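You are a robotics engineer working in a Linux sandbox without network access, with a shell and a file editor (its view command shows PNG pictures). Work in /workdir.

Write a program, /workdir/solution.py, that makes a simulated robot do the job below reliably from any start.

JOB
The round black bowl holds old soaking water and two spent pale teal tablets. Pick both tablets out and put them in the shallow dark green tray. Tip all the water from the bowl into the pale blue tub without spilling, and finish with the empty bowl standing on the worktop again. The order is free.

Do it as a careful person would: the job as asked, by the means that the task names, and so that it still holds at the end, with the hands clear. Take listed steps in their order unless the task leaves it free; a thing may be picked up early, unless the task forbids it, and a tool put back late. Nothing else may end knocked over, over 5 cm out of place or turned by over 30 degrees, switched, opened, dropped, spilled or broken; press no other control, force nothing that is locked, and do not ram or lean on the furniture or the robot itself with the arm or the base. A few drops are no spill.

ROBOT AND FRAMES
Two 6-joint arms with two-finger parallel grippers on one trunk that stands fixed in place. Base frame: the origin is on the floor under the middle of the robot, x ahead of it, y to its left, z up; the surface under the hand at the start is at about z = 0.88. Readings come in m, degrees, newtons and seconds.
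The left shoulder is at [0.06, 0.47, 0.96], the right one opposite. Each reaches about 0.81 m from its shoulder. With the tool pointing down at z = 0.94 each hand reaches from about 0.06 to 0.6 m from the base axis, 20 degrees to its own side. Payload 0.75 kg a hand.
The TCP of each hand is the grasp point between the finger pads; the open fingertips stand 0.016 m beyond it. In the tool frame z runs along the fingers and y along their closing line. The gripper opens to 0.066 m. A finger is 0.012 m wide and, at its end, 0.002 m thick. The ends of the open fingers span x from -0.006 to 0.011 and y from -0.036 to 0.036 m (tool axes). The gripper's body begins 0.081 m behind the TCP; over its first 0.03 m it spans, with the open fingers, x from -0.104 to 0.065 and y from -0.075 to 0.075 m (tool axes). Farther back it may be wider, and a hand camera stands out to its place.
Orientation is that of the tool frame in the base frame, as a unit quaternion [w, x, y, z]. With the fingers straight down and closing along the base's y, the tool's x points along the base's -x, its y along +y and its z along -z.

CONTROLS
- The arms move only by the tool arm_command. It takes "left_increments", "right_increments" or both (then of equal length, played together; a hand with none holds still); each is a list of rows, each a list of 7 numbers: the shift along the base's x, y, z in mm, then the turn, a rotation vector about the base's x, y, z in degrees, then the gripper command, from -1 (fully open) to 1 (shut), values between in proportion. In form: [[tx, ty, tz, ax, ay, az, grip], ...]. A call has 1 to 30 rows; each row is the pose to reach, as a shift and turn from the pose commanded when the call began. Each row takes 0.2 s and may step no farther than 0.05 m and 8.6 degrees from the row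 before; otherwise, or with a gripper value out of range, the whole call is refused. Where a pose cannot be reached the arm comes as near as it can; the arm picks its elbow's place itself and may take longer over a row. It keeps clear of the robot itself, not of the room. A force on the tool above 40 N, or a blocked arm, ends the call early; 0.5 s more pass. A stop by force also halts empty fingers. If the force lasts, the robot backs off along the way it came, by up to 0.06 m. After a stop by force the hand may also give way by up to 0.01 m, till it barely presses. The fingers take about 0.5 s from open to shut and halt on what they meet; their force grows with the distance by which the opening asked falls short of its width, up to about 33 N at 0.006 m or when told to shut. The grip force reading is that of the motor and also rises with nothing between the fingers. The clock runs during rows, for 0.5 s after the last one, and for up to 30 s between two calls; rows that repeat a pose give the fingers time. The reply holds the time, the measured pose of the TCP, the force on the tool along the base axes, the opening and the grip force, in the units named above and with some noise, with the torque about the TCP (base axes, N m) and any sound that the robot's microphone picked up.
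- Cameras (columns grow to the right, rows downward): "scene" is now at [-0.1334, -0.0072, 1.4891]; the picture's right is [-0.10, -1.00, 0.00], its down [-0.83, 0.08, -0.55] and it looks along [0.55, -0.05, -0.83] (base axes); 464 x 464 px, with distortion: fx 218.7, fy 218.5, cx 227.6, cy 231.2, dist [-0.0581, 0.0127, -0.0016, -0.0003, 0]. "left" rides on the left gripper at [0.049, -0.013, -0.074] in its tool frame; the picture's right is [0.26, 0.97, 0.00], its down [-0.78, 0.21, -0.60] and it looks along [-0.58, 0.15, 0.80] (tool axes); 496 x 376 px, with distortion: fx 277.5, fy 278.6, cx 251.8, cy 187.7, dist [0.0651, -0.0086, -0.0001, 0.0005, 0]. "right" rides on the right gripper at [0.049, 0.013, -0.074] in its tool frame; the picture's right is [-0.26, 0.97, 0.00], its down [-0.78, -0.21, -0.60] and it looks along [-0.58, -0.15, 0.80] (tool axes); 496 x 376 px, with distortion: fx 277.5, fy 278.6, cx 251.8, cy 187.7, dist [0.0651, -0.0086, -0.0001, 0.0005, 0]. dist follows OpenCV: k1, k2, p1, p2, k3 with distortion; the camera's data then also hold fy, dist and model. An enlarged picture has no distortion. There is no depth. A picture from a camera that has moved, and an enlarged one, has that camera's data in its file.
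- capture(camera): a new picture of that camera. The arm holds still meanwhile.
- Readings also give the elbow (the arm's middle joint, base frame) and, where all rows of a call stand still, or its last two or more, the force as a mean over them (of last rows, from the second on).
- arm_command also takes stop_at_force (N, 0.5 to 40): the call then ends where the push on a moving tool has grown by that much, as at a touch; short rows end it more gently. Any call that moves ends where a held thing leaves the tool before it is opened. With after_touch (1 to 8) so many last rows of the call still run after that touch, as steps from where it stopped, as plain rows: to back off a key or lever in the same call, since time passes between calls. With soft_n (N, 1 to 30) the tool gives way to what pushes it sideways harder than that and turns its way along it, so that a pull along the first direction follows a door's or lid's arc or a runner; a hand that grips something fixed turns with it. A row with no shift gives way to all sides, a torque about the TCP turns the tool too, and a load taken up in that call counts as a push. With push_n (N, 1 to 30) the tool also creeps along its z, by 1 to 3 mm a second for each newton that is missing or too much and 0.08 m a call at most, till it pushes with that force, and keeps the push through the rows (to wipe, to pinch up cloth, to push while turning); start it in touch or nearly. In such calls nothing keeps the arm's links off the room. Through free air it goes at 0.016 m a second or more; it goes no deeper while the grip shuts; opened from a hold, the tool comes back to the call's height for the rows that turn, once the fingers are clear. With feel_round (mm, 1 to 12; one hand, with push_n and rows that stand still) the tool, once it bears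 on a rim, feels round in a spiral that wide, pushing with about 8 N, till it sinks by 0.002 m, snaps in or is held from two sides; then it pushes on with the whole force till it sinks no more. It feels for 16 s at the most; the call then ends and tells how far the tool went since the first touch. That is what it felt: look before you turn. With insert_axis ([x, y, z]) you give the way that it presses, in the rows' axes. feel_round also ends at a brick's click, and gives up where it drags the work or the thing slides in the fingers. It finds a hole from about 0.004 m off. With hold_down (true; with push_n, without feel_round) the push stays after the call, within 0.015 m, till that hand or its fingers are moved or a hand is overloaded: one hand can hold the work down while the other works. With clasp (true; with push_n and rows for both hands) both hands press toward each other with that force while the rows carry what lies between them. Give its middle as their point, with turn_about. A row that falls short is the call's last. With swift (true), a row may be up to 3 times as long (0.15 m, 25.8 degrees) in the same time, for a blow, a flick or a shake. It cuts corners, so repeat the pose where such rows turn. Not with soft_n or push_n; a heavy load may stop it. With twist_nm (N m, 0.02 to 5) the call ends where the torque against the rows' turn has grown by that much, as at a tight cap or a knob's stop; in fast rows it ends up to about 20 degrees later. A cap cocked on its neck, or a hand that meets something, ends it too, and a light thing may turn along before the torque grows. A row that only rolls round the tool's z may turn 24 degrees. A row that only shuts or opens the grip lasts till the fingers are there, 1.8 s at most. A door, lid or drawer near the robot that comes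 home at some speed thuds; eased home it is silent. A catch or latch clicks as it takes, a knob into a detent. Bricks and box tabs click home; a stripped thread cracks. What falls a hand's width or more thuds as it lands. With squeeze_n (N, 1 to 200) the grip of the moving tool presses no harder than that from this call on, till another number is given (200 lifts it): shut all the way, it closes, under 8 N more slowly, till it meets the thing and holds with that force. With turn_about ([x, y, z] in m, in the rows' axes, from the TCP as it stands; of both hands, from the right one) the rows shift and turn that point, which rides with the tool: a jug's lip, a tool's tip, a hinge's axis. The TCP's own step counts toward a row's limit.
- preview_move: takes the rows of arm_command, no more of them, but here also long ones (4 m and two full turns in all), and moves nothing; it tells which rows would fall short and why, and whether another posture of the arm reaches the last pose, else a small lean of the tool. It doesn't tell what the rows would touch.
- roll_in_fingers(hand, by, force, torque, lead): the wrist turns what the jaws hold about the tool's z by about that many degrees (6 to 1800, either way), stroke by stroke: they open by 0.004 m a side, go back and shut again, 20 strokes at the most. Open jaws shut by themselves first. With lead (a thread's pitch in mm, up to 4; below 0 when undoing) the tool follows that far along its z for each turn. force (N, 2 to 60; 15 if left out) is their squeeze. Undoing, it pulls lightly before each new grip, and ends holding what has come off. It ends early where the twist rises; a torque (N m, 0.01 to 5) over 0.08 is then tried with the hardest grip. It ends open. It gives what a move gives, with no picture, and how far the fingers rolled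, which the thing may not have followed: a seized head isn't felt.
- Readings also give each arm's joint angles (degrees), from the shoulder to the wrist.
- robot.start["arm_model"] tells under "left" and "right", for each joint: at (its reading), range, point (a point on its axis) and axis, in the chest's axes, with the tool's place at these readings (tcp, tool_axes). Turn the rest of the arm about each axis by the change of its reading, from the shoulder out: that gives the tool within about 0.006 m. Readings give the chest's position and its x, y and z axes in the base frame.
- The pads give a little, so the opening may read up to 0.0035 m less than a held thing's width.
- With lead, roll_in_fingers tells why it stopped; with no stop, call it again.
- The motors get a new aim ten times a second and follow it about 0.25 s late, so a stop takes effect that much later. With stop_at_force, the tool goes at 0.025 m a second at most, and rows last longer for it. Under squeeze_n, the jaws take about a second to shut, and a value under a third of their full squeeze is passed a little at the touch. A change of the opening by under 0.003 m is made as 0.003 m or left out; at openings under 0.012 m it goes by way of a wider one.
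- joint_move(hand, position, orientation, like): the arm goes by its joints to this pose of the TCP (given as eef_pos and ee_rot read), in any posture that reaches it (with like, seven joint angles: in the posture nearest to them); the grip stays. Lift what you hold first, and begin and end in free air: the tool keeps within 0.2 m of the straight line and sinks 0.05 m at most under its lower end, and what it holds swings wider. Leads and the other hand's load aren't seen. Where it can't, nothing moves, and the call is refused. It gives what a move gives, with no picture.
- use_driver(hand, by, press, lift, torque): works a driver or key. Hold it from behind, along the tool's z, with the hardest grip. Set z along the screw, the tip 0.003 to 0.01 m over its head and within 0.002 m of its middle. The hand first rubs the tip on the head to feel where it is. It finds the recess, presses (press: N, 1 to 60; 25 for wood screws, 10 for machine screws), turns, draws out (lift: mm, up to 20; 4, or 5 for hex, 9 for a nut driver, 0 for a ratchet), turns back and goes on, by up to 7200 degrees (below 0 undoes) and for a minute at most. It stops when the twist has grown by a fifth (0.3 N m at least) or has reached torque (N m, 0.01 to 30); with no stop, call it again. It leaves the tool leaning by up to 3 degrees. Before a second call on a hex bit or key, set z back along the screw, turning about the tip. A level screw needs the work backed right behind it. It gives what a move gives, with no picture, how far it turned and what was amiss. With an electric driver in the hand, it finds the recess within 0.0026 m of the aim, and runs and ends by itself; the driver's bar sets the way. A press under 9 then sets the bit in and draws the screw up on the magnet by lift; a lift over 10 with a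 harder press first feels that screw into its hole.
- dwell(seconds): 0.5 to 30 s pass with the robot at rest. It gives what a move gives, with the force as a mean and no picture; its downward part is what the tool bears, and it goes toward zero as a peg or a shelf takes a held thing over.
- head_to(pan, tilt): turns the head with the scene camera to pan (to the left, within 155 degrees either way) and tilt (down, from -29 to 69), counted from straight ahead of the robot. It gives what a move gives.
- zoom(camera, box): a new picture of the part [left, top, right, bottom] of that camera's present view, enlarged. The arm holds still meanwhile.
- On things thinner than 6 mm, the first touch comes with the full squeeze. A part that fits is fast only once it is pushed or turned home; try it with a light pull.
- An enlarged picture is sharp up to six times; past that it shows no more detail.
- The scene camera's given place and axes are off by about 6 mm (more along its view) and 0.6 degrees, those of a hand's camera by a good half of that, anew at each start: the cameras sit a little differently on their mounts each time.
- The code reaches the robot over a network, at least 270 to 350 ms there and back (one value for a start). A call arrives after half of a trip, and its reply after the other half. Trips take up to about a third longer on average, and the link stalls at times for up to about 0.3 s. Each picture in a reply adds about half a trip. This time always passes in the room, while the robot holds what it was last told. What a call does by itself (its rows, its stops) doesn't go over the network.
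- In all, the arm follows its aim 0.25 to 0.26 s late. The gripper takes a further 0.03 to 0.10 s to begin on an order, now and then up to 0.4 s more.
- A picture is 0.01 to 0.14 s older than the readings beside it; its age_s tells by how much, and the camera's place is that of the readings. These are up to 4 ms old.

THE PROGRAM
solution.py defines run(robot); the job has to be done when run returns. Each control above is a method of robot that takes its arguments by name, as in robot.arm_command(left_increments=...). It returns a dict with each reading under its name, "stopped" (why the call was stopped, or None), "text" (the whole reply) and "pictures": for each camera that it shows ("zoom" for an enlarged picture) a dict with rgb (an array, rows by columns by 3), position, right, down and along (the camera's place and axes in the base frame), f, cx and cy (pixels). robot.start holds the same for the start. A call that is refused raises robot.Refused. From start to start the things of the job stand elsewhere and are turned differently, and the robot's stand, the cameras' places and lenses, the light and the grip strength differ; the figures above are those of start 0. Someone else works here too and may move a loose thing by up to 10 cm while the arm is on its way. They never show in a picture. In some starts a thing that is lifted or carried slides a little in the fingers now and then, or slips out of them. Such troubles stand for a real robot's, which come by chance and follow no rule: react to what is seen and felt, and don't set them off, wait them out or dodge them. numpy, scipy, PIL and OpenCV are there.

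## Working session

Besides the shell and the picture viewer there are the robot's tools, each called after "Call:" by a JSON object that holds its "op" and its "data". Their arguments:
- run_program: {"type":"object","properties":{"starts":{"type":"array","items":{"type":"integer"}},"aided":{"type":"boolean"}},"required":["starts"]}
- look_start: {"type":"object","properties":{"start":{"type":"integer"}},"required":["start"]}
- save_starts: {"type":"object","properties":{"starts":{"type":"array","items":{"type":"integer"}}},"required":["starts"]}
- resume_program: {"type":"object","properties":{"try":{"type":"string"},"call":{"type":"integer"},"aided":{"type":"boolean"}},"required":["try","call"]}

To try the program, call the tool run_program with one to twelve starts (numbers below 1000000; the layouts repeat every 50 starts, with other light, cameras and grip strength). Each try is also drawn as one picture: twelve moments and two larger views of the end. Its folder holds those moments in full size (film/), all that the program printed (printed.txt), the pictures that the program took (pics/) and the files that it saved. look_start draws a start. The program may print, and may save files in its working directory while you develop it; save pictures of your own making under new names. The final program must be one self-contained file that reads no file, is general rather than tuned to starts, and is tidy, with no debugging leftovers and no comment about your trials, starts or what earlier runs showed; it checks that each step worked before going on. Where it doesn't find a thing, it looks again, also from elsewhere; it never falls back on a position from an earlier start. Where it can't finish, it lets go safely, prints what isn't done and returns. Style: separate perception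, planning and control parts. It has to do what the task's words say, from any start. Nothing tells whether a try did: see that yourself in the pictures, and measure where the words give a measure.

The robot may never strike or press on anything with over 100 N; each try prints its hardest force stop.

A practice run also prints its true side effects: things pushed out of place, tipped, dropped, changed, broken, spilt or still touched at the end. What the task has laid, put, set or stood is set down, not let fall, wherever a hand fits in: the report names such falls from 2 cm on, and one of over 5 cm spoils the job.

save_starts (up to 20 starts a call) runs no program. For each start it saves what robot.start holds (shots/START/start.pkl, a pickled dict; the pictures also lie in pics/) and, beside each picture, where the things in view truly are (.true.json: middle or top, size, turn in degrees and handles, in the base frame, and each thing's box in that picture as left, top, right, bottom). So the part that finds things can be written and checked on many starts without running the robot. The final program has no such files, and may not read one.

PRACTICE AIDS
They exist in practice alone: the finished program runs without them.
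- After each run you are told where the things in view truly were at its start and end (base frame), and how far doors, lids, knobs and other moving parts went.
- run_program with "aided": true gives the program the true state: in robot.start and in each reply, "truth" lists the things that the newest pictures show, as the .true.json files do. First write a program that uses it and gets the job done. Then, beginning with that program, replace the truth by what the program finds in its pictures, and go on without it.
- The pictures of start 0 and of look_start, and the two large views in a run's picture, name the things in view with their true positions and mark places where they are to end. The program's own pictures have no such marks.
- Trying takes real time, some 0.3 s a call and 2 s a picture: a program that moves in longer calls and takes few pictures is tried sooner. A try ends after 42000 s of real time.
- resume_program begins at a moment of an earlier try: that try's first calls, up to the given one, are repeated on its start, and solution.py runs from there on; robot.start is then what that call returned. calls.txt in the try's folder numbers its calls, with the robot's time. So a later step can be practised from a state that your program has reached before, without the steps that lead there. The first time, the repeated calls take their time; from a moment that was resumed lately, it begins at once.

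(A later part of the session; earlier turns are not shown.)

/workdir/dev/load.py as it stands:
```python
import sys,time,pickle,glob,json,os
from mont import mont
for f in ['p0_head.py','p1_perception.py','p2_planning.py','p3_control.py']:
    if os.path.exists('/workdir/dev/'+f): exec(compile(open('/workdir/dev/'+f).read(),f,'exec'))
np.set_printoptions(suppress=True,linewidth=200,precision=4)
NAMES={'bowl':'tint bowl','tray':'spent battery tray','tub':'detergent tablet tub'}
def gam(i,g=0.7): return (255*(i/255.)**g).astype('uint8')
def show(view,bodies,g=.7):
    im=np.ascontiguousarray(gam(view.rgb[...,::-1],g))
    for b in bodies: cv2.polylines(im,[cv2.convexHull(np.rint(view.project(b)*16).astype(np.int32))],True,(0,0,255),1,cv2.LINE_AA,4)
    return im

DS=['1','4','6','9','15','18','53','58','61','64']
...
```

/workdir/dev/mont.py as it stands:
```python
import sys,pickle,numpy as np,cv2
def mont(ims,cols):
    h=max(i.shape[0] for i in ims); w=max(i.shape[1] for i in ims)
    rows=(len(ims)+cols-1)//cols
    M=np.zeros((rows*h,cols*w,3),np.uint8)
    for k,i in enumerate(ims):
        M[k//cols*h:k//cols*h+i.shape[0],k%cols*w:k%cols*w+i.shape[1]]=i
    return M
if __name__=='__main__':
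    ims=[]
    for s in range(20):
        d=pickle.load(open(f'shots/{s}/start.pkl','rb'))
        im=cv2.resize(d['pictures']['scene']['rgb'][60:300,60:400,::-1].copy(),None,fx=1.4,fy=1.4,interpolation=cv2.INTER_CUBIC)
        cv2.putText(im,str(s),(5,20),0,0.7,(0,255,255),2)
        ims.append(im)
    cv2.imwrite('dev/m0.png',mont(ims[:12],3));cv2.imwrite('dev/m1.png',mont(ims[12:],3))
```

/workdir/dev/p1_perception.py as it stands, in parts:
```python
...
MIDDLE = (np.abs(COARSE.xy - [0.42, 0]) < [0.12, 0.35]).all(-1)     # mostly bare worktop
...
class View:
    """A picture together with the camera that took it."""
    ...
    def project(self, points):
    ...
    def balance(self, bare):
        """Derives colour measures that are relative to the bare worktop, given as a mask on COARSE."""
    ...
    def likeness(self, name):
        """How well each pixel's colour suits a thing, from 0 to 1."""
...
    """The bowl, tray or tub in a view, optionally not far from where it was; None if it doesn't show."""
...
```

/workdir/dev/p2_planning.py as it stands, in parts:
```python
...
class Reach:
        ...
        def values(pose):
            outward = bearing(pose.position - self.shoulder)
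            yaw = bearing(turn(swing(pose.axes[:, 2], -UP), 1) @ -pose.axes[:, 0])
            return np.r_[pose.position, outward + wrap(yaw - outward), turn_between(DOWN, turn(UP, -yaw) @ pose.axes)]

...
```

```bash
    middle = np.array([radius, 0, BOWL_HEIGHT - 0.5 * PINCH_DEPTH])
    return tip_pose(middle + axes[:, 2] * 0.5 * PINCH_DEPTH / -axes[2, 2], axes)


def plan_standing(scene, reach, hold, spots, cost, bearings=np.arange(0, 360, 10)):
    """The pose of the bowl, standing on one of some spots, in which a hand with a hold has most room."""
    index, angle = combinations(np.arange(len(spots)), bearings)
    bowls = Pose(spots[index], turn(UP, angle))
    tools = bowls @ hold
    margin = np.minimum(reach.margin(tools), reach.margin(tools.moved((PINCH_DEPTH + 0.012) * UP)))
    room = np.minimum(scene.body_clearance(tools, ["bowl"]),
                      scene.clearance(tools.apply(both_fingers(RIM_GAP, 0.02)), ignoring=["bowl"]) + 0.01)
    return Choice.among(bowls, np.minimum(room, 0.025) + np.minimum(margin, 0.025) - cost[index],
                        (room > 0.014) & (margin > 0))


def plan_pour(scene, reach, hold):
    """The bowl's poses as it tips over the tub, with its lip as low as bowl and hand allow."""
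    tub, towards = scene.vessels["tub"], np.arange(0, 360, 15)[:, None]
    lengthwise = np.abs(np.cos(np.radians(towards - tub.yaw)))
    axes = turn(UP, towards) @ turn(LEFT, TILTS)
    spout = tub.foot + (tub.height + 0.012) * UP + 0.012 * lengthwise[..., None] * heading(towards)
    tipped = Pose(spout - axes @ [BOWL_RADIUS, 0, BOWL_HEIGHT], axes)
    points = tipped.apply(SHAPES["bowl"])
    may_dip = np.clip(-tub.outside_by(points) - 0.016, 0, 0.025) * (TILTS > 40)[:, None]
    lift = np.maximum(WORKTOP + tub.height + 0.02 - may_dip - points[..., 2], 0).max(-1)
    index, lip = combinations(np.arange(len(towards)), np.arange(75, 286, 15))
    bowls = Pose(tipped.position[index] + lift[index, :, None] * UP, axes[index] @ turn(UP, -lip[:, None]))
    within_reach = reach.margin(bowls @ hold).min(-1) > 0
    bowls, index = bowls[within_reach], index[within_reach]
    lowest = (bowls @ hold).apply(HAND_BODY)
    room = np.minimum(scene.clearance(lowest, ignoring=["bowl"]), lowest[..., 2].min(-1) - WORKTOP - 0.01)
    room = np.minimum(room, scene.clearance(bowls.apply(SHAPES["bowl"][::4]), ignoring=["bowl", "tub"]) + 0.025)
    extra = np.maximum(0.035 - room, 0)
    bowls = bowls.moved(extra[..., None] * UP)
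    margin = reach.margin(bowls @ hold).min(-1)
    fall = (lift[index] + extra)[:, (TILTS > 50) & (TILTS < 90)].mean(-1)
    scores = np.minimum(margin, 0.05) + 0.02 * lengthwise[index, 0] - fall - 0.6 * extra.max(-1)
    return Choice.among(bowls, scores, (margin > 0) & (fall < 0.04))


def righting_poses(bowl):
    """The poses by which a bowl comes upright about the lowest point of its rim, at carrying height."""
    rim = ring(BOWL_RADIUS, BOWL_HEIGHT)
    lip = rim[bowl.apply(rim)[:, 2].argmin()]
    axes = turn(swing(bowl.axes[:, 2], UP), np.linspace(0, 1, 8)) @ bowl.axes
    poses = Pose(bowl.apply(lip) - axes @ lip, axes)
    return poses.moved(np.maximum(CARRY_LEVEL - poses.apply(SHAPES["bowl"])[..., 2].min(-1), 0)[:, None] * UP)
E
cat > p3_control.py <<'E'


# ------------------------------------------------------------------------------------- control

HEAD_POSES = ((0, 47), (12, 42), (-12, 52))
PINCHES = [(side, lean) for side in (1, -1) for lean in (-20, -10, 0, 10, 20, 30)]
TABLET_SQUEEZE, FULL_SQUEEZE = 12, 200
MOST_SETBACKS = 10


class Arm:
    """One arm, driven in true poses: the error of its readings is known from its camera's last look."""

    def __init__(self, robot, hand):
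        self.robot, self.hand, self.reach = robot, hand, Reach(hand)
        self.take(robot.start)
        self.grip, self.parked = -1.0, False
        self.nominal = self.reading.inverse() @ View(robot.start["pictures"][hand]).pose
        self.mount, self.mount_support = self.nominal, 0.0

    def take(self, reply):
        self.reading, self.gap = read_pose(reply, self.hand), reply[self.hand + "_finger_gap"]
        self.upward_force = reply[self.hand + "_force"][2]

    @property
    def pose(self):
        return Pose(self.reading.position + self.reach.shift, self.reach.twist @ self.reading.axes)

    @property
    def tip(self):
        return self.pose.apply(TIP)

    @property
    def parts(self):
        return [self.pose.apply(part) for part in (HAND_BODY, both_fingers(self.gap, 0.07))]

    def send(self, poses, **options):
        """Plays one row for each pose, counted from where the hand is."""
        here = self.pose
        rows = [[*(pose.position - here.position) * 1000, *turn_between(here.axes, pose.axes) @ self.reach.twist,
                 self.grip] for pose in poses]
        reply = self.robot.arm_command(**{self.hand + "_increments": rows}, **options)
        self.take(reply)
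        self.parked = False
        if reply["stopped"]:
            raise Trouble(f"the {self.hand} arm was stopped: {reply['stopped']}")

    def follow(self, waypoints, step=0.025, step_angle=5.0):
        """Moves through waypoints in rows of at most step and step_angle."""
        pending = [pose for start, end in zip([self.pose, *waypoints], waypoints)
                   for pose in self.reach.pulled_in(self.reach.glide(start, end, step, step_angle))]
        while pending:
            pending[:1] = self.reach.glide(self.pose, pending[0], 1.3 * step, 1.3 * step_angle)
            self.send(pending[:29] + pending[:29][-1:])
            del pending[:29]

    def go(self, goal, tolerance=0.006, **pace):
        """Moves to a goal, and corrects for the give of the joints."""
        goal = self.reach.pulled_in(goal)
        for _ in range(4):
            self.follow([goal], **pace)
            if np.linalg.norm(goal.position - self.pose.position) < tolerance:
                break

    def rise(self, level, way=UP):
        """Draws back along a way until the fingertips are at a level."""
        if self.tip[2] < level - 0.006:
            self.go(self.pose.moved(way / way[2] * (level - self.tip[2])), step=0.012)

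    def travel(self, goal, **pace):
        """Goes to a goal with the fingertips above all vessels."""
        level = RIM_LEVEL + 0.035
        self.rise(level)
        self.follow([goal.moved(max(level - goal.apply(TIP)[2], 0) * UP)], **pace)

    def lower(self, goal, way=UP, beyond=0.0):
        """Steps down the line through a goal till it is beyond it or bears on something; tells the height left."""
        friction = None
        height = self.pose.position[2] - goal.position[2]
        for _ in range(int(height / 0.005) + 14):
            if height < 0.001 - beyond:
                break
            step = float(np.clip(0.4 * height, 0.003, 0.008))
            self.follow([goal.moved(way / way[2] * (height - step))])
            before, height = height, self.pose.position[2] - goal.position[2]
            if before - height > 0.35 * step:
                friction = max(friction or 5.0, self.upward_force)
            elif self.upward_force > (friction + 2.5 if friction else 15.0):
                break
        return height

    def set_gap(self, gap, **options):
        self.grip = 1 - 2 * gap / FULL_GAP
        self.send([self.pose] * 4, **options)

    def look(self, worktop):
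        """A view from the hand camera, and whether it told the hand's true pose."""
        view = View(self.robot.capture(camera=self.hand)["pictures"][self.hand])
        self.reading = view.pose @ self.nominal.inverse()
        view = view.seen_from(self.pose @ self.mount)
        located = worktop.locate(view)
        if located is not None:
            view = located
            if self.gap > FULL_GAP - 0.001:
                mount, support = calibrate_mount(view, self.nominal, self.gap)
                if support > max(self.mount_support + 0.02, 0.4):
                    self.mount, self.mount_support = mount, support
            pose = view.pose @ self.mount.inverse()
            self.reach.shift, self.reach.twist = pose.position - self.reading.position, pose.axes @ self.reading.axes.T
        fingers = [self.pose.apply(finger_points(self.gap, side, (0, 0.06))) for side in (-1, 1)]
        return view.balance(worktop.bare).blinded(fingers), located is not None

    def park(self):
        if not self.parked:
            self.rise(RIM_LEVEL + 0.035)
            self.grip = -1.0
            self.follow([Pose(np.array([0.3, self.reach.shoulder[1], 1.16]), DOWN)], 0.035, 6.0)
            self.parked = True


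class Head:
    """The scene camera."""

    def __init__(self, robot):
        self.robot, self.offset, self.bare, self.wide = robot, np.zeros(3), MIDDLE, None

    def corrected(self, picture):
        view = View(picture)
        return view.seen_from(view.pose.moved(view.pose.axes @ self.offset)).balance(self.bare)

    def overview(self, pan, tilt):
        self.robot.head_to(pan=pan, tilt=tilt)
        self.wide = self.corrected(self.robot.capture(camera="scene")["pictures"]["scene"])
        return self.wide

    def close_up(self, point, spread):
        """An enlarged picture around a point; spread is half its width over its distance."""
        half = spread * self.wide.lens[0, 0]
        middle = np.clip(self.wide.project(point), half, np.array(self.wide.rgb.shape[1::-1]) - half)
        box = [int(value) for value in (*middle - half, *middle + half)]
        return self.corrected(self.robot.zoom(camera="scene", box=box)["pictures"]["zoom"])


class Job:
    """The steps of the job. After a setback it puts down what it holds, looks afresh and goes on."""

    def __init__(self, robot):
        self.robot, self.head = robot, Head(robot)
        self.arms = [Arm(robot, hand) for hand in HANDS]
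        self.worktop = self.scene = None
        self.tiles = []
        self.carrier = self.hold = None     # the arm that carries something; its pose on the bowl if it is that
        self.poured = False
        self.setbacks = 0
        self.left_to_do = ["putting both tablets in the tray", "emptying the bowl into the tub and standing it back"]

    def do(self):
        while self.left_to_do and self.setbacks < MOST_SETBACKS:
            try:
                self.let_go()
                self.survey()
                self.move_tablets()
                self.empty_bowl()
                self.check_result()
            except (Trouble, self.robot.Refused) as trouble:
                print("Setback:", trouble)
                self.setbacks += 1
        try:
            self.let_go()
        except (Trouble, self.robot.Refused) as trouble:
            print("Could not clear the hands:", trouble)
        print("Not done: " + "; ".join(self.left_to_do) if self.left_to_do else "Done.")

    # Looking

    def survey(self):
        """Finds the vessels and maps the worktop, with the hands parked."""
        vessels = {}
        for pan, tilt in np.roll(HEAD_POSES, -(self.setbacks // 3), 0).tolist():
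            wide = self.head.overview(pan, tilt)
            for name in VESSELS:
                vessels[name] = (vessels.get(name) or find_vessel(wide, name)
                                 or find_vessel(self.head.close_up(np.array([0.45, 0, WORKTOP]), 0.45), name))
            if all(vessels.values()):
                break
        else:
            raise Trouble("could not find the " + " or the ".join(name for name in VESSELS if not vessels[name]))
        bowl = vessels["bowl"]
        self.head.offset = self.head.offset + range_error(self.head.close_up(bowl.foot + 0.03 * UP, 0.15), bowl)
        self.tiles = [self.head.close_up(np.array([0.45, y, WORKTOP]), 0.27) for y in (0, 0.3, -0.3)]
        self.worktop = WorktopMap(self.tiles)
        self.head.bare = self.worktop.bare
        self.scene = Scene(vessels, self.worktop)

    def use(self, arm):
        """Readies an arm: the other one is parked, and its camera has seen its fingers over bare worktop."""
        for other in self.arms:
            if other is not arm:
                other.park()
        if not arm.mount_support:
            spots = self.scene.free_spots(0.06)
            spot = min(spots, key=lambda spot: np.linalg.norm(spot - [0.38, 0.55 * arm.reach.shoulder[1], WORKTOP]))
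            view = plan_look(arm.reach, arm.mount, spot, 0.24).pose
            if view is not None:
                arm.travel(view)
                arm.look(self.worktop)
        return arm

    def observe(self, arm, name, must_locate=True):
        """Looks with a hand at a vessel and the tablets in it; tells how far the vessel has moved."""
        view, located = arm.look(self.worktop)
        if must_locate and not located:
            raise Trouble(f"the {arm.hand} camera did not see enough of the worktop")
        vessel = find_vessel(view, name, self.scene.vessels[name])
        if vessel is None:
            raise Trouble(f"the {name} is not where it was")
        moved = self.scene.update(vessel)
        self.note_tablets(view, name)
        return moved

    def note_tablets(self, view, name):
        """Takes over the tablets that a view shows in a vessel or, with no name, on the bare worktop."""
        if name is None:
            found = find_tablets(view, ndimage.binary_fill_holes(self.scene.free), WORKTOP)
        else:
            found = find_tablets(view, self.scene.vessels[name].outside_by(COARSE.xy) < -0.01, WORKTOP + FLOOR)
        found = [tablet for tablet in found if self.scene.holder(tablet) == name]
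        if len(found) >= len(self.scene.tablets_in(name)):
            self.scene.tablets = [tablet for tablet in self.scene.tablets if self.scene.holder(tablet) != name] + found

    def inspect(self, name):
        """Looks into a vessel from above, with the hand that can do so best."""
        vessel = self.scene.vessels[name]
        target = vessel.foot + 0.5 * vessel.height * UP
        arm, look = max(((arm, plan_look(arm.reach, arm.mount, target, self.distance)) for arm in self.arms),
                        key=lambda option: option[1].score - 20 * vessel.distance(option[0].reach.shoulder))
        if look.pose is None:
            raise Trouble(f"no hand can look into the {name}")
        self.use(arm).travel(look.pose)
        if self.observe(arm, name) > 0.03:
            arm.travel(look.pose.moved(self.scene.vessels[name].foot - vessel.foot))
            self.observe(arm, name)

    @property
    def distance(self):
        """From how far a hand camera looks; it varies after setbacks."""
        return (0.2, 0.24, 0.18)[self.setbacks % 3]

    def relocate(self, name, arm):
        """Finds a vessel with the scene camera, past a hand and its load; tells how far it has moved."""
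        parts = arm.parts + ([] if self.hold is None else [(arm.pose @ self.hold.inverse()).apply(SHAPES["bowl"])])
        known = self.scene.vessels[name]
        vessel = find_vessel(self.head.close_up(known.foot, 0.27).blinded(parts), name, known)
        return None if vessel is None else self.scene.update(vessel)

    def keep_track(self, name, arm):
        """As relocate, but moves the hand out of the way if it has to."""
        moved = self.relocate(name, arm)
        if moved is None:
            arm.go(arm.pose.moved(0.16 * unit((arm.reach.shoulder - arm.pose.position) * [0.3, 1, 0]) + 0.02 * UP))
            moved = self.relocate(name, arm)
            if moved is None:
                raise Trouble(f"the {name} is not where it was")
            return np.inf
        return moved

    # The tablets

    def find_all_tablets(self):
        searches = [lambda: self.note_tablets(self.head.close_up(self.scene.vessels["tray"].foot, 0.15), "tray"),
                    lambda: self.inspect("bowl"),
                    *[lambda tile=tile: self.note_tablets(tile, None) for tile in self.tiles],
                    lambda: self.inspect("tray"), lambda: self.inspect("tub")]
        for search in searches:
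            if len(self.scene.tablets) < 2:
                search()
        if len(self.scene.tablets) < 2:
            print("Only", len(self.scene.tablets), "of the two tablets can be seen.")

    def move_tablets(self):
        self.find_all_tablets()
        for _ in range(6):
            waiting = [tablet for tablet in self.scene.tablets if self.scene.holder(tablet) != "tray"]
            if not waiting:
                return
            options = [(arm, tablet, plan_pick(self.scene, arm.reach, tablet)) for arm in self.arms for tablet in waiting]
            options = [(arm, tablet, pick) for arm, tablet, pick in options if pick.pose is not None
                       and plan_place(self.scene, arm.reach, tray_spots(self.scene), pick.pose).pose is not None]
            if options:
                arm, tablet, pick = max(options, key=lambda option: option[2].score + 0.002 * (not option[0].parked))
                if self.pick_tablet(self.use(arm), tablet, pick.pose):
                    self.place_tablet(arm)
            elif self.scene.tablets_in("bowl"):
                self.bring_bowl_nearer("tray")
                self.inspect("bowl")
            else:
                raise Trouble("a tablet lies out of reach")
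        raise Trouble("the tablets did not get into the tray")

    def sight_tablet(self, arm, tablet, must_locate):
        """The tablet as a hand sees it now, or None if it is no longer near its place."""
        view, located = arm.look(self.worktop)
        holder, place = self.scene.holder(tablet), tablet.foot.copy()
        if must_locate and not located:
            raise Trouble(f"the {arm.hand} camera did not see enough of the worktop")
        found = find_tablets(view, tablet.distance(COARSE.xy) < 0.012, tablet.foot[2])
        if holder and (must_locate or not found):
            vessel = find_vessel(view, holder, self.scene.vessels[holder])
            if vessel is None:
                raise Trouble(f"the {holder} is not where it was")
            self.scene.update(vessel)
            self.note_tablets(view, holder)
        elif not found:
            raise Trouble("a tablet is not where it was")
        else:
            tablet.foot = found[0].foot
        tablet = min(self.scene.tablets, key=lambda other: other.distance(place))
        return tablet if found and tablet.distance(place) < 0.012 else None

    def pick_tablet(self, arm, tablet, grasp):
        """Takes a tablet; False if it has moved so far that the grasp must be planned again."""
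        arm.grip = -1.0
        arm.travel(look_pose(arm.mount, grasp.axes, tablet.foot + 0.025 * UP, self.distance))
        tablet = self.sight_tablet(arm, tablet, True)
        grasp = tablet and plan_pick(self.scene, arm.reach, tablet, grasp.axes).pose
        if grasp is None:
            return False
        arm.set_gap(TABLET_GAP)
        arm.follow([tips_at(grasp, RIM_LEVEL + 0.015)], step=0.012)
        aimed = tablet.foot.copy()
        tablet = self.sight_tablet(arm, tablet, False)
        if tablet is None or tablet.distance(aimed) > 0.005:
            return False
        grasp, way = grasp.moved(tablet.foot - aimed), -grasp.axes[:, 2]
        if arm.lower(grasp, way, beyond=0.002) > 0.004:
            arm.rise(RIM_LEVEL + 0.02, way)
            raise Trouble("the fingers did not get down to the tablet")
        arm.set_gap(0.0, squeeze_n=TABLET_SQUEEZE)
        if not 0.004 < arm.gap < 0.028:
            arm.set_gap(TABLET_GAP)
            arm.rise(RIM_LEVEL + 0.02, way)
            raise Trouble("the fingers missed the tablet")
        self.carrier = arm
        self.scene.tablets.remove(tablet)
        arm.rise(RIM_LEVEL + 0.01, way)
        return True

    def place_tablet(self, arm):
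        grasp = arm.pose
        for _ in range(4):
            place = plan_place(self.scene, arm.reach, tray_spots(self.scene), grasp).pose
            if place is None:
                raise Trouble("the tray is out of reach")
            arm.travel(place, step=0.02)
            try:
                moved = self.observe(arm, "tray")
            except Trouble:
                moved = self.keep_track("tray", arm)
            if moved < 0.02:
                break
        else:
            raise Trouble("the tray does not stay in one place")
        place = plan_place(self.scene, arm.reach, tray_spots(self.scene), grasp, place).pose or place
        before = len(self.scene.tablets_in("tray"))
        self.set_tablet_down(arm, place)
        arm.grip = -1.0
        arm.travel(look_pose(arm.mount, place.axes, self.scene.vessels["tray"].foot, self.distance))
        self.observe(arm, "tray", must_locate=False)
        if len(self.scene.tablets_in("tray")) <= before:
            raise Trouble("the tablet does not show in the tray")

    def set_tablet_down(self, arm, place):
        arm.follow([place.moved(0.05 * UP)], step=0.012)
        if arm.gap < 0.004:
            raise Trouble("the tablet has left the fingers")
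        if arm.lower(place, beyond=0.006) > 0.015:
            raise Trouble("something is in the way of the tablet")
        arm.set_gap(TABLET_GAP + 0.003)
        self.carrier = None
        arm.rise(RIM_LEVEL + 0.02)

    # The bowl

    def plan_hold(self, arms, purpose):
        """The arm, hold and bowl pose that suit taking the bowl and then a purpose, which gives a Choice."""
        spot, options = self.scene.vessels["bowl"].foot[None], []
        for arm, (side, lean) in itertools.product(arms, PINCHES):
            hold = pinch(side, lean)
            taking = plan_standing(self.scene, arm.reach, hold, spot, np.zeros(1))
            if taking.pose is not None:
                options.append((taking.score + purpose(arm.reach, hold).score - 0.0003 * abs(lean), arm, hold, taking.pose))
        score, *plan = max(options, key=lambda option: option[0], default=[-np.inf])
        return plan if np.isfinite(score) else None

    def take_bowl(self, purpose):
        """Pinches the bowl's rim and lifts it; gives its pose before that, or None if no hold suits the purpose."""
        plan = self.plan_hold(self.arms, purpose)
        for _ in range(4):
            if plan is None:
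                return None
            arm, hold, bowl = plan
            self.use(arm).grip = -1.0
            arm.travel(look_pose(arm.mount, (bowl @ hold).axes, bowl.position + 0.03 * UP, self.distance))
            moved = self.observe(arm, "bowl")
            again = plan_standing(self.scene, arm.reach, hold, self.scene.vessels["bowl"].foot[None], np.zeros(1),
                                  bearing(bowl.axes[:, 0]) + np.arange(-20, 21, 5))
            if moved < 0.03 and again.pose is not None:
                break
            plan = self.plan_hold(self.arms, purpose)
        else:
            raise Trouble("the bowl does not stay in one place")
        bowl, grasp = again.pose, again.pose @ hold
        arm.set_gap(RIM_GAP)
        arm.follow([grasp.moved((PINCH_DEPTH + 0.02) * UP)], step=0.012)
        if (self.relocate("bowl", arm) or 0.0) > 0.012:
            raise Trouble("the bowl is not where it was")
        if arm.lower(grasp) > 0.006:
            raise Trouble("the fingers did not get over the bowl's rim")
        arm.set_gap(0.0, squeeze_n=FULL_SQUEEZE)
        self.carrier, self.hold = arm, hold
        arm.rise(arm.tip[2] + CARRY_LEVEL - WORKTOP)
        self.check_hold()
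        return bowl

    def check_hold(self):
        if self.carrier.gap < 0.0003:
            raise Trouble("the bowl is not in the fingers")

    def stand_bowl(self, bowl):
        """Rights the carried bowl and sets it down in a pose."""
        arm, hold = self.carrier, self.hold
        arm.follow(list(righting_poses(arm.pose @ hold.inverse()) @ hold), step=0.015)
        above = bowl.moved((CARRY_LEVEL - WORKTOP) * UP) @ hold
        arm.rise(above.apply(TIP)[2])
        arm.follow([above], step=0.018, step_angle=4.0)
        if any(self.scene.vessels[name].outside_by(bowl.position) < BOWL_RADIUS + 0.004 for name in ("tray", "tub")):
            raise Trouble("the bowl's place is taken")
        arm.follow([(bowl @ hold).moved(0.03 * UP)], step=0.01)
        if arm.lower(bowl @ hold, beyond=0.012) > 0.022:
            raise Trouble("something is in the way of the bowl")
        arm.set_gap(RIM_GAP)
        self.carrier = self.hold = None
        self.scene.update(Thing("bowl", bowl.position))
        arm.rise(RIM_LEVEL + 0.035)

    def free_stand(self, reach, hold, wanted, slack=0.0):
        """A free place for the bowl within slack of a wanted point, or else as near to it as can be."""
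        spots = self.scene.free_spots(BOWL_RADIUS + 0.014, ["bowl"])[::5]
        cost = (np.maximum(np.linalg.norm((spots - wanted)[:, :2], axis=1) - slack, 0)
                + 0.1 * self.scene.vessels["bowl"].distance(spots))
        nearest = np.argsort(cost)[:300]
        return plan_standing(self.scene, reach, hold, spots[nearest], cost[nearest], np.arange(0, 360, 30))

    def bring_bowl_nearer(self, name):
        """Moves the bowl well within reach of the arm that serves a vessel best."""
        wanted = min(SHOULDERS.values(), key=self.scene.vessels[name].distance)
        slack = 0.45 if name == "tray" else 0.6
        if self.take_bowl(lambda reach, hold: self.free_stand(reach, hold, wanted, slack)) is None:
            raise Trouble("the bowl is out of reach")
        arm = self.carrier
        self.stand_bowl(self.free_stand(arm.reach, self.hold, wanted, slack).pose)
        arm.park()
        self.keep_track("bowl", arm)

    def empty_bowl(self):
        if self.poured:
            return
        for _ in range(3):
            stand = self.take_bowl(lambda reach, hold: plan_pour(self.scene, reach, hold))
            if stand is not None:
                break
            self.bring_bowl_nearer("tub")
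        else:
            raise Trouble("no hand can take the bowl to the tub")
        self.pour(self.carrier)
        self.relocate("tray", self.carrier)
        self.stand_bowl(stand)

    def pour(self, arm):
        """Tips the bowl a little, checks the tub once more, and then tips it slowly past level."""
        early = np.searchsorted(TILTS, 30)
        self.keep_track("tub", arm)
        for _ in range(3):
            bowls = plan_pour(self.scene, arm.reach, self.hold).pose
            if bowls is None:
                raise Trouble("the tub is out of reach")
            tools = bowls @ self.hold
            arm.follow([tools[0].moved((CARRY_LEVEL - bowls.position[0, 2]) * UP)], step=0.018, step_angle=4.0)
            arm.go(tools[0], step=0.01)
            planned = self.scene.vessels["tub"]
            if self.keep_track("tub", arm) < 0.01 and self.scene.vessels["tub"].distance(planned.foot) < 0.01:
                break
        else:
            raise Trouble("the tub does not stay in one place")
        self.check_hold()
        arm.follow(list(tools[:early + 1]), step=0.01, step_angle=2.5)
        arm.go(tools[early], step=0.01)
        self.relocate("tub", arm)
        for first in range(early + 1, len(TILTS), 2):
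            arm.follow(list(tools[first:first + 2]), step=0.005, step_angle=0.8 if TILTS[first] < 90 else 2.0)
        self.robot.dwell(seconds=3)
        self.poured = True

    # The end

    def check_result(self):
        for arm in self.arms:
            arm.park()
        bowl = self.scene.vessels["bowl"]
        view = self.head.close_up(bowl.foot + 0.03 * UP, 0.15)
        if find_vessel(view, "bowl", bowl) is None:
            raise Trouble("the bowl does not stand where it was set down")
        self.scene.tablets = []
        self.relocate("tray", self.arms[0])
        self.find_all_tablets()
        if len(self.scene.tablets_in("tray")) < 2:
            raise Trouble("the tray does not show both tablets")
        self.left_to_do = []

    def let_go(self):
        """Sets down whatever is carried, and parks both hands."""
        arm = self.carrier
        if arm and self.hold is not None and arm.gap >= 0.0003:
            stand = self.free_stand(arm.reach, self.hold, self.scene.vessels["bowl"].foot).pose
            if stand is None:
                raise Trouble("there is no free place for the bowl")
            self.stand_bowl(stand)
        elif arm and self.hold is None and arm.gap > 0.004:
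            spots = self.scene.free_spots(0.05)[::20]
            spots = spots[np.argsort(np.linalg.norm(spots - arm.tip, axis=1))[:60]]
            place = plan_place(self.scene, arm.reach, spots, arm.pose).pose
            if place is None:
                raise Trouble("there is no free place for the tablet")
            arm.travel(place)
            self.set_tablet_down(arm, place)
        elif arm:
            arm.set_gap(RIM_GAP)
        self.carrier = self.hold = None
        for arm in self.arms:
            arm.park()


def run(robot):
    Job(robot).do()
E
python - <<'E'
s=open('p2_planning.py').read()
s=s.replace('''def plan_place(scene, reach, spots, grasp):
    """Where, among spots in order of preference, and how the tablet taken with a grasp is set down."""
    index, yaw, lean = combinations(np.arange(len(spots)), np.arange(0, 360, 15), np.arange(-15, 51, 5))
''','''def plan_place(scene, reach, spots, grasp, near=None):
    """Where, among spots in order of preference, and how the tablet taken with a grasp is set down."""
    yaws, leans = np.arange(0, 360, 15), np.arange(-15, 51, 5)
    if near is not None:
        yaws, leans = bearing(-near.axes[:, 0]) + np.arange(-15, 16, 5), lean_of(near) + np.arange(-6, 7, 3)
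    index, yaw, lean = combinations(np.arange(len(spots)), yaws, leans)
''')
s=s.replace("tipping = np.abs(lean - np.degrees(np.arcsin(-grasp.axes[2, 0])))","tipping = np.abs(lean - lean_of(grasp))")
s=s.replace('''def both_fingers''','''def lean_of(pose):
    return np.degrees(np.arcsin(-pose.axes[2, 0]))


def both_fingers''')
open('p2_planning.py','w').write(s)

s=open('p0_head.py').read()
s=s.replace('HANDS = ("left", "right")','HANDS, VESSELS = ("left", "right"), ("bowl", "tray", "tub")')
open('p0_head.py','w').write(s)

s=open('p1_perception.py').read()
s=s.replace('''        self.dist = np.array(picture.get("dist", np.zeros(5)), float)
''','''        self.dist = np.array(picture.get("dist", np.zeros(5)), float)
        self.open = np.ones(self.rgb.shape[:2], bool)
''')
s=s.replace('''    def project(self, points):''','''    def blinded(self, bodies):
        """The view with what lies behind some convex bodies left out of account."""
        view = copy.copy(self)
        covered = np.any([silhouette(self, body) for body in bodies], 0)
        view.open = ~ndimage.binary_dilation(covered, iterations=4)
        return view

    def project(self, points):''')
s=s.replace('''@dataclass
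class Thing:''','''@dataclass(eq=False)
class Thing:''')
s=s.replace('''    def distance(self, point):''','''    @property
    def height(self):
        return SHAPES[self.name][:, 2].max()

    def distance(self, point):''')
s=s.replace('''    values, support = np.array(start, float), 0.0
''','''    values, support, image = np.array(start, float), 0.0, np.where(view.open, image, np.nan)
''')
s=s.replace('''        support = (np.abs(misfit(values)[:found.sum()]) < 2.0).sum() / len(found)
''','''        in_sight = np.isfinite(profile).all(1).sum()
        support = (np.abs(misfit(values)[:found.sum()]) < 2.0).sum() / max(in_sight, found.sum(), 0.6 * len(found))
''')
s=s.replace("    Returns the values and the share of the outline that lies on such an edge.","    Returns the values and the share of the outline in sight that lies on such an edge.")
s=s.replace("top = view.from_above(view.likeness(name), grid.at(z))","top = view.from_above(view.likeness(name) * view.open, grid.at(z))")
a=s.index('def find_vessel'); b=s.index('def speckle')
s=s[:a]+'''def find_vessel(view, name, near=None):
    """The bowl, tray or tub in a view, optionally not far from where it was; None if it doesn't show."""
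    likeness = view.likeness(name)
    allowed = WITHIN_REACH if near is None else near.distance(COARSE.xy) < 0.15

    def filling(thing):
        mask = silhouette(view, thing.points) & view.open
        return likeness[mask].mean() if mask.any() else 0.0

    found = [] if near is None else [fit_thing(view, near, 0.008)]
    middle = WORKTOP + SHAPES[name][:, 2].max() * 0.55
    for place in blobs(view, name, COARSE, middle, 0.05 if name == "bowl" else 0.06, allowed):
        guesses = [Thing(name, np.array([*place, WORKTOP]), yaw) for yaw in range(0, 1 if name == "bowl" else 180, 10)]
        guess = fit_thing(view, max(guesses, key=filling), 0.02)
        found += [fit_thing(view, Thing(name, guess.foot, guess.yaw + yaw), 0.008) for yaw in (0, 90)[:len(guesses)]]
    found = [thing for thing in found if thing.support > 0.45 and filling(thing) > 0.5]
    return max(found, key=lambda thing: thing.support * filling(thing), default=None)


def find_tablets(view, region, z):
    """The tablets, two at most, that lie at height z in a region given as a mask on COARSE."""
    if not region.any():
        return []
    grid = Grid(0.0015, COARSE.xy[region].min(0) - 0.025, COARSE.xy[region].max(0) + 0.025)
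    tablets = []
    for place in blobs(view, "tablet", grid, z + 0.7 * TABLET_HEIGHT, TABLET_RADIUS, COARSE.lookup(region, grid.xy), 4):
        tablet = fit_thing(view, Thing("tablet", np.array([*place, z])), 0.005)
        if tablet.support > 0.45 and all(tablet.distance(other.foot) > TABLET_RADIUS for other in tablets):
            tablets.append(tablet)
    return tablets[:2]


'''+s[b:]
s=s.replace('''     # mostly bare worktop
''','''     # mostly bare worktop
WITHIN_REACH = (COARSE.xy[..., 0] < 0.73) & (np.abs(COARSE.xy[..., 1]) < 0.42)
''')
a=s.index('    def clutter_heights'); b=s.index('    def matches')
s=s[:a]+'''    def free(self, vessels):
        """Where on COARSE nothing but the vessels stands on the worktop."""
        hidden = np.zeros(self.bare.shape, np.uint8)
        for vessel in vessels:
            cv2.fillConvexPoly(hidden, cv2.convexHull(COARSE.cells(self.covered(vessel.points))[:, ::-1].copy()), 1)
        free = self.bare | ndimage.binary_dilation(hidden, iterations=3)
        return ~ndimage.binary_opening(np.pad(~free, 2, constant_values=True), np.ones((4, 4)))[2:-2, 2:-2]

    def clutter_heights(self, free):
        """The most that whatever stands beyond the free worktop can rise above it, on COARSE."""
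        clutter = ~free & (COARSE.xy[..., 0] > np.percentile(COARSE.xy[free][:, 0], 15))
        heights, standing = np.zeros(free.shape), clutter.copy()
        for height in np.arange(0, 0.1, 0.005):
            standing &= COARSE.lookup(clutter, self.covered(COARSE.at(WORKTOP + height)))
            heights += 0.005 * standing
        return ndimage.maximum_filter(heights, 5)

'''+s[b:]
open('p1_perception.py','w').write(s)
E
cat > dev_log.py <<'E'


import pickle
class Logged:
    def __init__(s,r): s.r=r; s.start=r.start; s.Refused=r.Refused; s.log=[]; s.notes=[]
    def __getattr__(s,n):
        def f(**k):
            o=getattr(s.r,n)(**k); s.log.append((n,k,o)); return o
        return f
def _fmt(x):
    if isinstance(x,Thing): return '%s(%.4f %.4f y%.0f s%.2f)'%(x.name,*x.foot[:2],x.yaw,x.support)
    if isinstance(x,(list,tuple)): return '['+' '.join(map(_fmt,x))+']'
    if isinstance(x,Pose): return 'P%s yaw%.0f lean%.0f'%(x.position.round(4),bearing(-x.axes[:,0]),lean_of(x)) if x.position.ndim==1 else 'Poses'
    if isinstance(x,(float,np.ndarray)): return str(np.round(x,4))
    return type(x).__name__ if isinstance(x,(View,Arm)) else str(x)
def note(*a): LOG.notes.append((len(LOG.log),' '.join(map(_fmt,a))))
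def _wrap(owner,name,after):
    g=globals(); f=g[name] if owner is None else getattr(owner,name)
    def w(*a,**k):
        try: r=f(*a,**k)
        except Trouble as e: note(name,'TROUBLE',str(e)[:150]); raise
        note(name,*after(r,*a)); return r
    if owner is None: g[name]=w
    else: setattr(owner,name,w)
_wrap(None,'find_vessel',lambda r,v,n,*a:[n,r])
_wrap(None,'find_tablets',lambda r,*a:[r])
_wrap(None,'range_error',lambda r,*a:[r])
_wrap(Arm,'look',lambda r,s,*a:[s.hand,r[1],(s.reach.shift*1000).round(1),turn_between(np.eye(3),s.reach.twist).round(1),'mount',((s.mount.position-s.nominal.position)*1000).round(1),float(s.mount_support)])
_wrap(Arm,'lower',lambda r,s,g,*a:[s.hand,'miss',((s.pose.position-g.position)*1000).round(1),'F',s.upward_force,g,'margin',float(s.reach.margin(g))])
_wrap(Arm,'set_gap',lambda r,s,g:[s.hand,g,'->',s.gap])
for _n in ('pick_tablet','place_tablet','take_bowl','stand_bowl','pour','check_result','survey','move_tablets','bring_bowl_nearer'): _wrap(Job,_n,lambda r,*a:[r])
_run=run
def run(robot):
    global LOG
    LOG=Logged(robot)
    try: _run(LOG)
    finally:
        if not hasattr(robot,'replay'): pickle.dump(dict(start=robot.start,log=LOG.log,notes=LOG.notes),open('log.pkl','wb'))
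E
sed -i '/^def lean_of/d; /^def true_scene/,/^    return S/d' load.py; sed -i "s/'p2_planning.py'\]/'p2_planning.py','p3_control.py']/" load.py
cat >> load.py <<'E'
def run_log(tag): return pickle.load(open(sorted(glob.glob(f'/workdir/runs/*{tag}/log.pkl'))[-1],'rb'))
def pic(L,i): return list(L['log'][i-1][2]['pictures'].values())[0]
E
cat > t20.py <<'E'
from load import *
for f in DS:
    L=pickle.load(open(f'../runs/005_start{f}/log.pkl','rb')); T={t['name']:t for t in L['truth']}
    o=[]
    for key in ['all','wide']:
        v=View(L[key]).balance(MIDDLE); V={n:find_vessel(v,n) for n in VESSELS}
        o.append(' '.join('None' if t is None else '%2.0f/%3.0f/%.2f'%(1000*t.distance(np.array(T[NAMES[n]]['centre'])),(t.yaw-T[NAMES[n]]['yaw']+90)%180-90 if n!='bowl' else 0,t.support) for n,t in V.items()))
    M=WorktopMap([View(p).balance(MIDDLE) for p in L['tiles']]); S=Scene(V,M); b=V['bowl']
    S.tablets=[Thing('tablet',b.foot+UP*FLOOR+k*.016*heading(T['tint bowl']['yaw'])) for k in (1,-1)]
    t0=time.time()
    for t in S.tablets:
        for h in HANDS:
            g=plan_pick(S,Reach(h),t)
            if g.pose is None: continue
            p=plan_place(S,Reach(h),tray_spots(S),g.pose)
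            o.append('%s %.1f l%.0f pl %s'%(h[0],g.score*1000,lean_of(g.pose),'---' if p.pose is None else '%.1f l%.0f'%(p.score*1000,lean_of(p.pose))))
    t1=time.time(); S.tablets=[]
    class A: 
        def __init__(s,h): s.reach=Reach(h); s.hand=h
    J=Job.__new__(Job); J.scene=S; plan=J.plan_hold([A(h) for h in HANDS],lambda r,h:plan_pour(S,r,h))
    if plan:
        a,h,b=plan; P=plan_pour(S,a.reach,h).pose; lips=P.apply(ring(BOWL_RADIUS,BOWL_HEIGHT))[...,2].min(-1)
        o.append('%s lean %.0f to %.0f lip %s'%(a.hand,lean_of(h),bearing(P.axes[-1][:,2]),((lips[[0,5,8,9,10,11,12,14,16,18]]-.915)*1000).round().astype(int)))
    print(f,*o,'%.1f %.1f'%(t1-t0,time.time()-t1),sep=' | ')
E
python t20.py
```

```text
1 |  7/  0/0.93 14/  0/1.00  9/  0/0.52 |  9/  0/1.00 16/ -1/1.00  9/ -0/0.86 | l 3.1 l-8 pl 20.0 l20 | l 3.1 l-8 pl 20.0 l20 | right lean -10 to 165 lip [81 68 54 49 43 37 30 17 15 16] | 0.8 0.5
4 |  7/  0/0.98 10/  1/1.00  8/ -1/0.99 |  8/  0/1.00 11/  9/0.90 10/ -2/1.00 | l 2.9 l-8 pl 2.5 l45 | l 2.9 l-8 pl 2.5 l45 | 0.4 0.1
6 |  9/  0/0.99 10/ -0/0.65 11/  0/1.00 | 10/  0/1.00 11/ -7/0.86 12/  0/1.00 | l 1.2 l16 pl 22.9 l15 | r 3.4 l16 pl 0.1 l50 | l -2.3 l16 pl 22.9 l15 | r 1.0 l-4 pl -1.1 l50 | right lean -20 to 150 lip [81 68 52 46 40 35 29 16 15 19] | 2.1 0.4
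9 |  7/  0/0.98  6/  3/0.71  7/  0/1.00 |  6/  0/1.00  5/ 11/0.82  5/  0/1.00 | l 3.1 l16 pl 17.5 l35 | l 3.1 l-8 pl 16.0 l35 | right lean -20 to -60 lip [81 68 40 37 34 30 25 13 12 12] | 0.6 0.5
15 | 15/  0/0.97 12/ -0/0.72 15/  0/1.00 | 15/  0/1.00 11/ -0/0.97 15/  0/1.00 | l 2.9 l-8 pl 22.9 l-10 | l 2.8 l-8 pl 22.9 l-10 | right lean 20 to 180 lip [81 68 46 41 36 31 26 13 12 14] | 2.1 0.5
18 | 14/  0/0.98 16/ -0/1.00  8/ -0/0.94 | 15/  0/1.00 18/  3/0.97 10/  2/0.99 | l 3.1 l-8 pl 22.3 l-15 | l 3.1 l-8 pl 22.3 l-15 | right lean 30 to 135 lip [81 68 40 37 34 30 25 13 12 12] | 1.1 0.3
53 | None 11/-90/0.71 13/  0/1.00 | 13/  0/1.00 24/ 89/0.70 11/  0/1.00 | l 3.1 l-8 pl 19.5 l20 | r 2.9 l16 pl 15.8 l35 | l 3.1 l-8 pl 19.5 l20 | right lean 30 to 135 lip [81 68 54 49 43 37 30 17 12 12] | 1.1 0.5
58 |  9/  0/0.98  7/  0/0.58  8/  1/1.00 |  8/  0/1.00  6/ -6/0.89  7/  2/1.00 | l 3.4 l16 pl 22.9 l15 | l 3.4 l16 pl 22.9 l15 | right lean 30 to 135 lip [81 68 52 46 41 35 29 16 12 16] | 1.8 0.3
61 |  8/  0/0.98  8/ -1/1.00 10/ -0/0.96 |  6/  0/1.00  7/  2/0.96 10/  0/1.00 | l 3.1 l-8 pl 16.7 l25 | l 3.1 l-8 pl 16.7 l25 | right lean 30 to 150 lip [81 68 41 38 34 30 25 13 12 12] | 0.7 0.3
64 |  7/  0/0.98 10/  0/1.00  6/ -0/0.69 |  9/  0/1.00 12/  5/0.94  8/  0/0.99 | l 3.4 l16 pl 7.8 l40 | l 3.4 l16 pl 7.8 l40 | right lean -20 to 165 lip [81 68 41 38 34 30 25 13 12 12] | 0.4 0.5
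```

```bash
cd /workdir/dev; cat > t21.py <<'E'
from load import *
ims=[]
for f in ['53','58','6','9']:
    L=pickle.load(open(f'../runs/005_start{f}/log.pkl','rb')); T={t['name']:t for t in L['truth']}
    v=View(L['tiles'][0]).balance(MIDDLE)
    V=[find_vessel(v,n) for n in ('bowl','tray')]; print(V)
    c=v.project(np.array(T[NAMES['tray']]['centre'])).astype(int); sl=np.s_[max(c[1]-90,0):c[1]+140,max(c[0]-115,0):c[0]+115]
    for im in (show(v,[t.points for t in V if t]),np.dstack([v.likeness('tray')*255]*3).astype('uint8'),np.dstack([np.clip(-v.light,0,1)*255]*3).astype('uint8'),np.dstack([np.clip((v.greenness-v.blueness)*4,0,1)*255]*3).astype('uint8')):
        ims.append(cv2.resize(im[sl],None,fx=1.4,fy=1.4))
cv2.imwrite('v.png',mont(ims,4))
E
python t21.py
```

```text
[Thing(name='bowl', foot=array([0.2955, 0.0544, 0.88  ]), yaw=np.float64(2.0457607386676468e-05), support=np.float64(0.8768472906403941)), Thing(name='tray', foot=array([0.4619, 0.0452, 0.88  ]), yaw=np.float64(183.74676954316357), support=np.float64(0.6490384615384616))]
[Thing(name='bowl', foot=array([0.2894, 0.144 , 0.88  ]), yaw=np.float64(-2.2461035563093246e-05), support=np.float64(0.9611650485436893)), Thing(name='tray', foot=array([0.4552, 0.1039, 0.88  ]), yaw=np.float64(48.26450033531176), support=np.float64(0.5639810426540285))]
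[Thing(name='bowl', foot=array([ 0.3487, -0.02  ,  0.88  ]), yaw=np.float64(3.1815827296177174e-05), support=np.float64(0.976)), Thing(name='tray', foot=array([0.4371, 0.1465, 0.88  ]), yaw=np.float64(35.233797467967825), support=np.float64(0.5441860465116279))]
[Thing(name='bowl', foot=array([0.3349, 0.0927, 0.88  ]), yaw=np.float64(3.4157651249275524e-06), support=np.float64(0.9489795918367347)), Thing(name='tray', foot=array([0.5608, 0.0716, 0.88  ]), yaw=np.float64(167.7166282863824), support=np.float64(0.5263157894736842))]
```

View /workdir/dev/v.png

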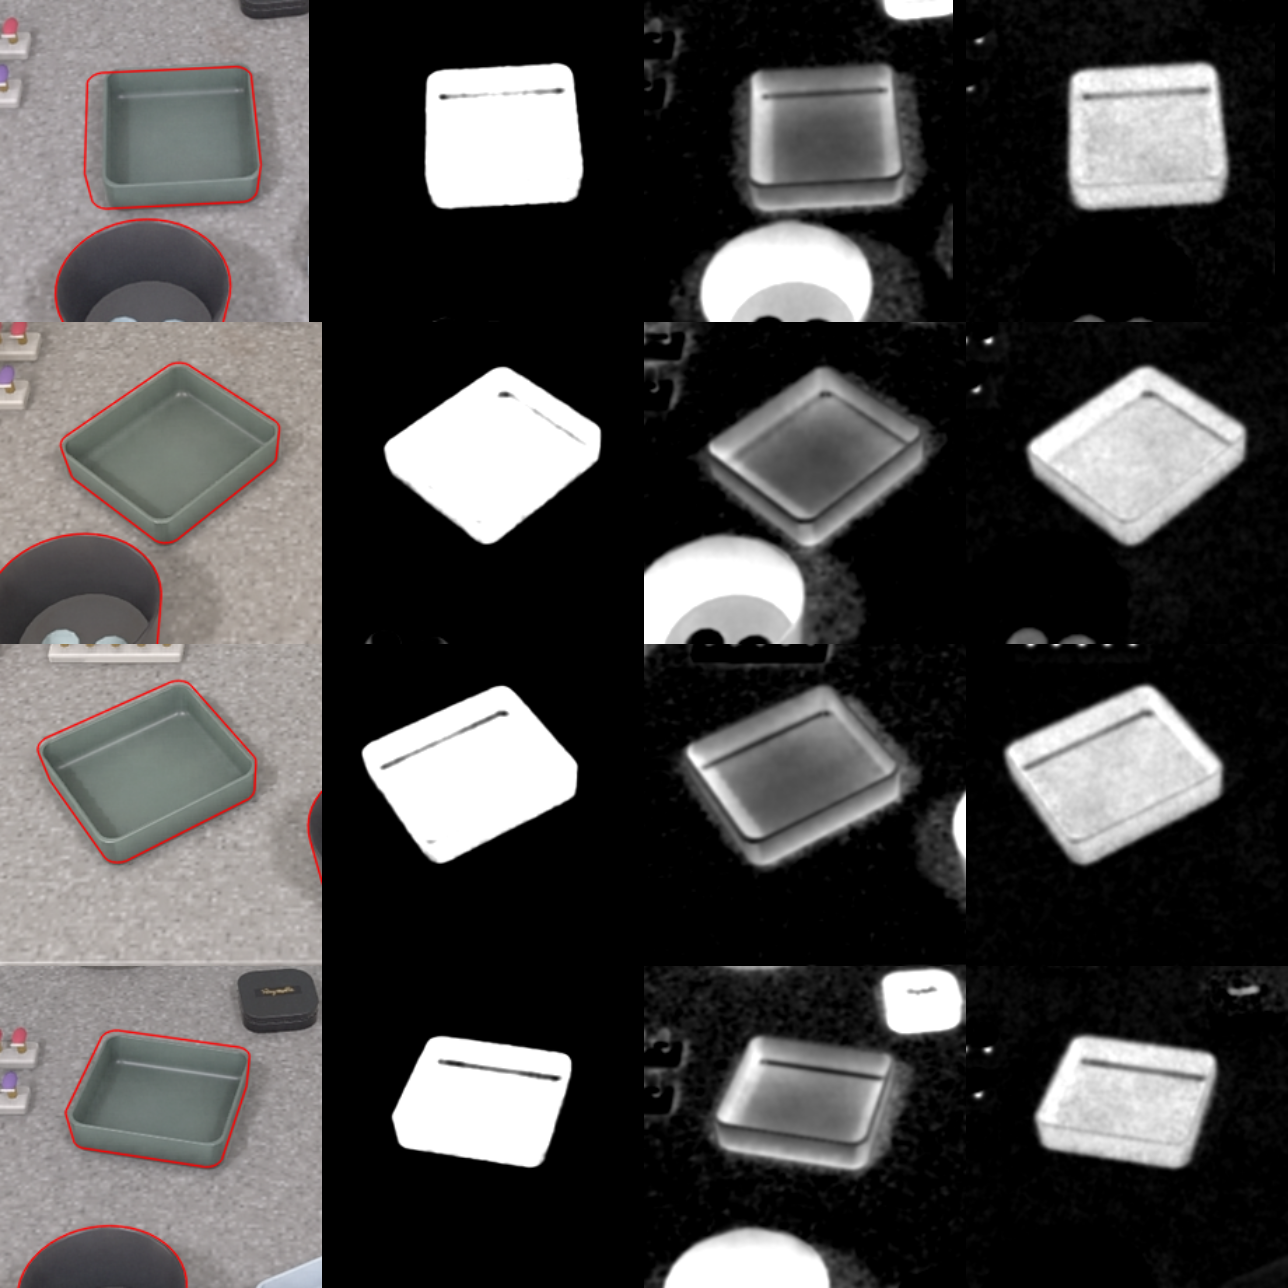

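```bash
cd /workdir/dev; python - <<'E'
from load import *
for s in range(20):
    J=json.load(open(glob.glob(f'/workdir/shots/{s}/pics/*scene*.true.json')[0]))['things']; T={t['name']:t for t in J}
    print(s,[(T[n]['size'],T[n]['yaw']) for n in list(NAMES.values())+['cleaning tablet'] if n in T])
E
```

```text
0 [([0.104, 0.099, 0.06], -173.0), ([0.11, 0.12, 0.03], 158.0), ([0.14, 0.11, 0.035], -45.0), ([0.024, 0.024, 0.007], -173.0)]
1 [([0.104, 0.099, 0.06], -14.0), ([0.11, 0.12, 0.03], 150.0), ([0.14, 0.11, 0.035], -133.0), ([0.024, 0.024, 0.007], -14.0)]
2 [([0.104, 0.099, 0.06], -24.0), ([0.11, 0.12, 0.03], -67.0), ([0.14, 0.11, 0.035], 1.0), ([0.024, 0.024, 0.007], -25.0)]
3 [([0.104, 0.099, 0.06], 86.0), ([0.11, 0.12, 0.03], -86.0), ([0.14, 0.11, 0.035], -110.0), ([0.024, 0.024, 0.007], 86.0)]
4 [([0.104, 0.099, 0.06], -155.0), ([0.11, 0.12, 0.03], 175.0), ([0.14, 0.11, 0.035], -136.0), ([0.024, 0.024, 0.007], -155.0)]
5 [([0.104, 0.099, 0.06], -122.0), ([0.11, 0.12, 0.03], 59.0), ([0.14, 0.11, 0.035], 88.0), ([0.024, 0.024, 0.007], -122.0)]
6 [([0.104, 0.099, 0.06], 20.0), ([0.11, 0.12, 0.03], -145.0), ([0.14, 0.11, 0.035], -174.0), ([0.024, 0.024, 0.007], 20.0)]
7 [([0.104, 0.099, 0.06], 52.0), ([0.11, 0.12, 0.03], 14.0), ([0.14, 0.11, 0.035], -103.0), ([0.024, 0.024, 0.007], 52.0)]
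8 [([0.104, 0.099, 0.06], 81.0), ([0.11, 0.12, 0.03], 48.0), ([0.14, 0.11, 0.035], 94.0)]
9 [([0.104, 0.099, 0.06], -33.0), ([0.11, 0.12, 0.03], 168.0), ([0.14, 0.11, 0.035], 118.0), ([0.024, 0.024, 0.007], -33.0)]
10 [([0.104, 0.099, 0.06], 163.0), ([0.11, 0.12, 0.03], -112.0), ([0.14, 0.11, 0.035], -141.0), ([0.024, 0.024, 0.007], 163.0)]
11 [([0.104, 0.099, 0.06], 164.0), ([0.11, 0.12, 0.03], -89.0), ([0.14, 0.11, 0.035], 155.0), ([0.024, 0.024, 0.007], 164.0)]
12 [([0.104, 0.099, 0.06], -87.0), ([0.11, 0.12, 0.03], -133.0), ([0.14, 0.11, 0.035], -63.0), ([0.024, 0.024, 0.007], -87.0)]
13 [([0.104, 0.099, 0.06], 113.0), ([0.11, 0.12, 0.03], -112.0), ([0.14, 0.11, 0.035], -152.0), ([0.024, 0.024, 0.007], 113.0)]
14 [([0.104, 0.099, 0.06], 171.0), ([0.11, 0.12, 0.03], -5.0), ([0.14, 0.11, 0.035], 170.0), ([0.024, 0.024, 0.007], 171.0)]
15 [([0.104, 0.099, 0.06], 44.0), ([0.11, 0.12, 0.03], -69.0), ([0.14, 0.11, 0.035], -164.0), ([0.024, 0.024, 0.007], 44.0)]
16 [([0.104, 0.099, 0.06], 130.0), ([0.11, 0.12, 0.03], -76.0), ([0.14, 0.11, 0.035], 72.0), ([0.024, 0.024, 0.007], 131.0)]
17 [([0.104, 0.099, 0.06], -61.0), ([0.11, 0.12, 0.03], -93.0), ([0.14, 0.11, 0.035], -92.0), ([0.024, 0.024, 0.007], -61.0)]
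18 [([0.104, 0.099, 0.06], -126.0), ([0.11, 0.12, 0.03], 85.0), ([0.14, 0.11, 0.035], -45.0), ([0.024, 0.024, 0.007], -126.0)]
19 [([0.104, 0.099, 0.06], -106.0), ([0.11, 0.12, 0.03], 173.0), ([0.14, 0.11, 0.035], -127.0), ([0.024, 0.024, 0.007], -106.0)]
```

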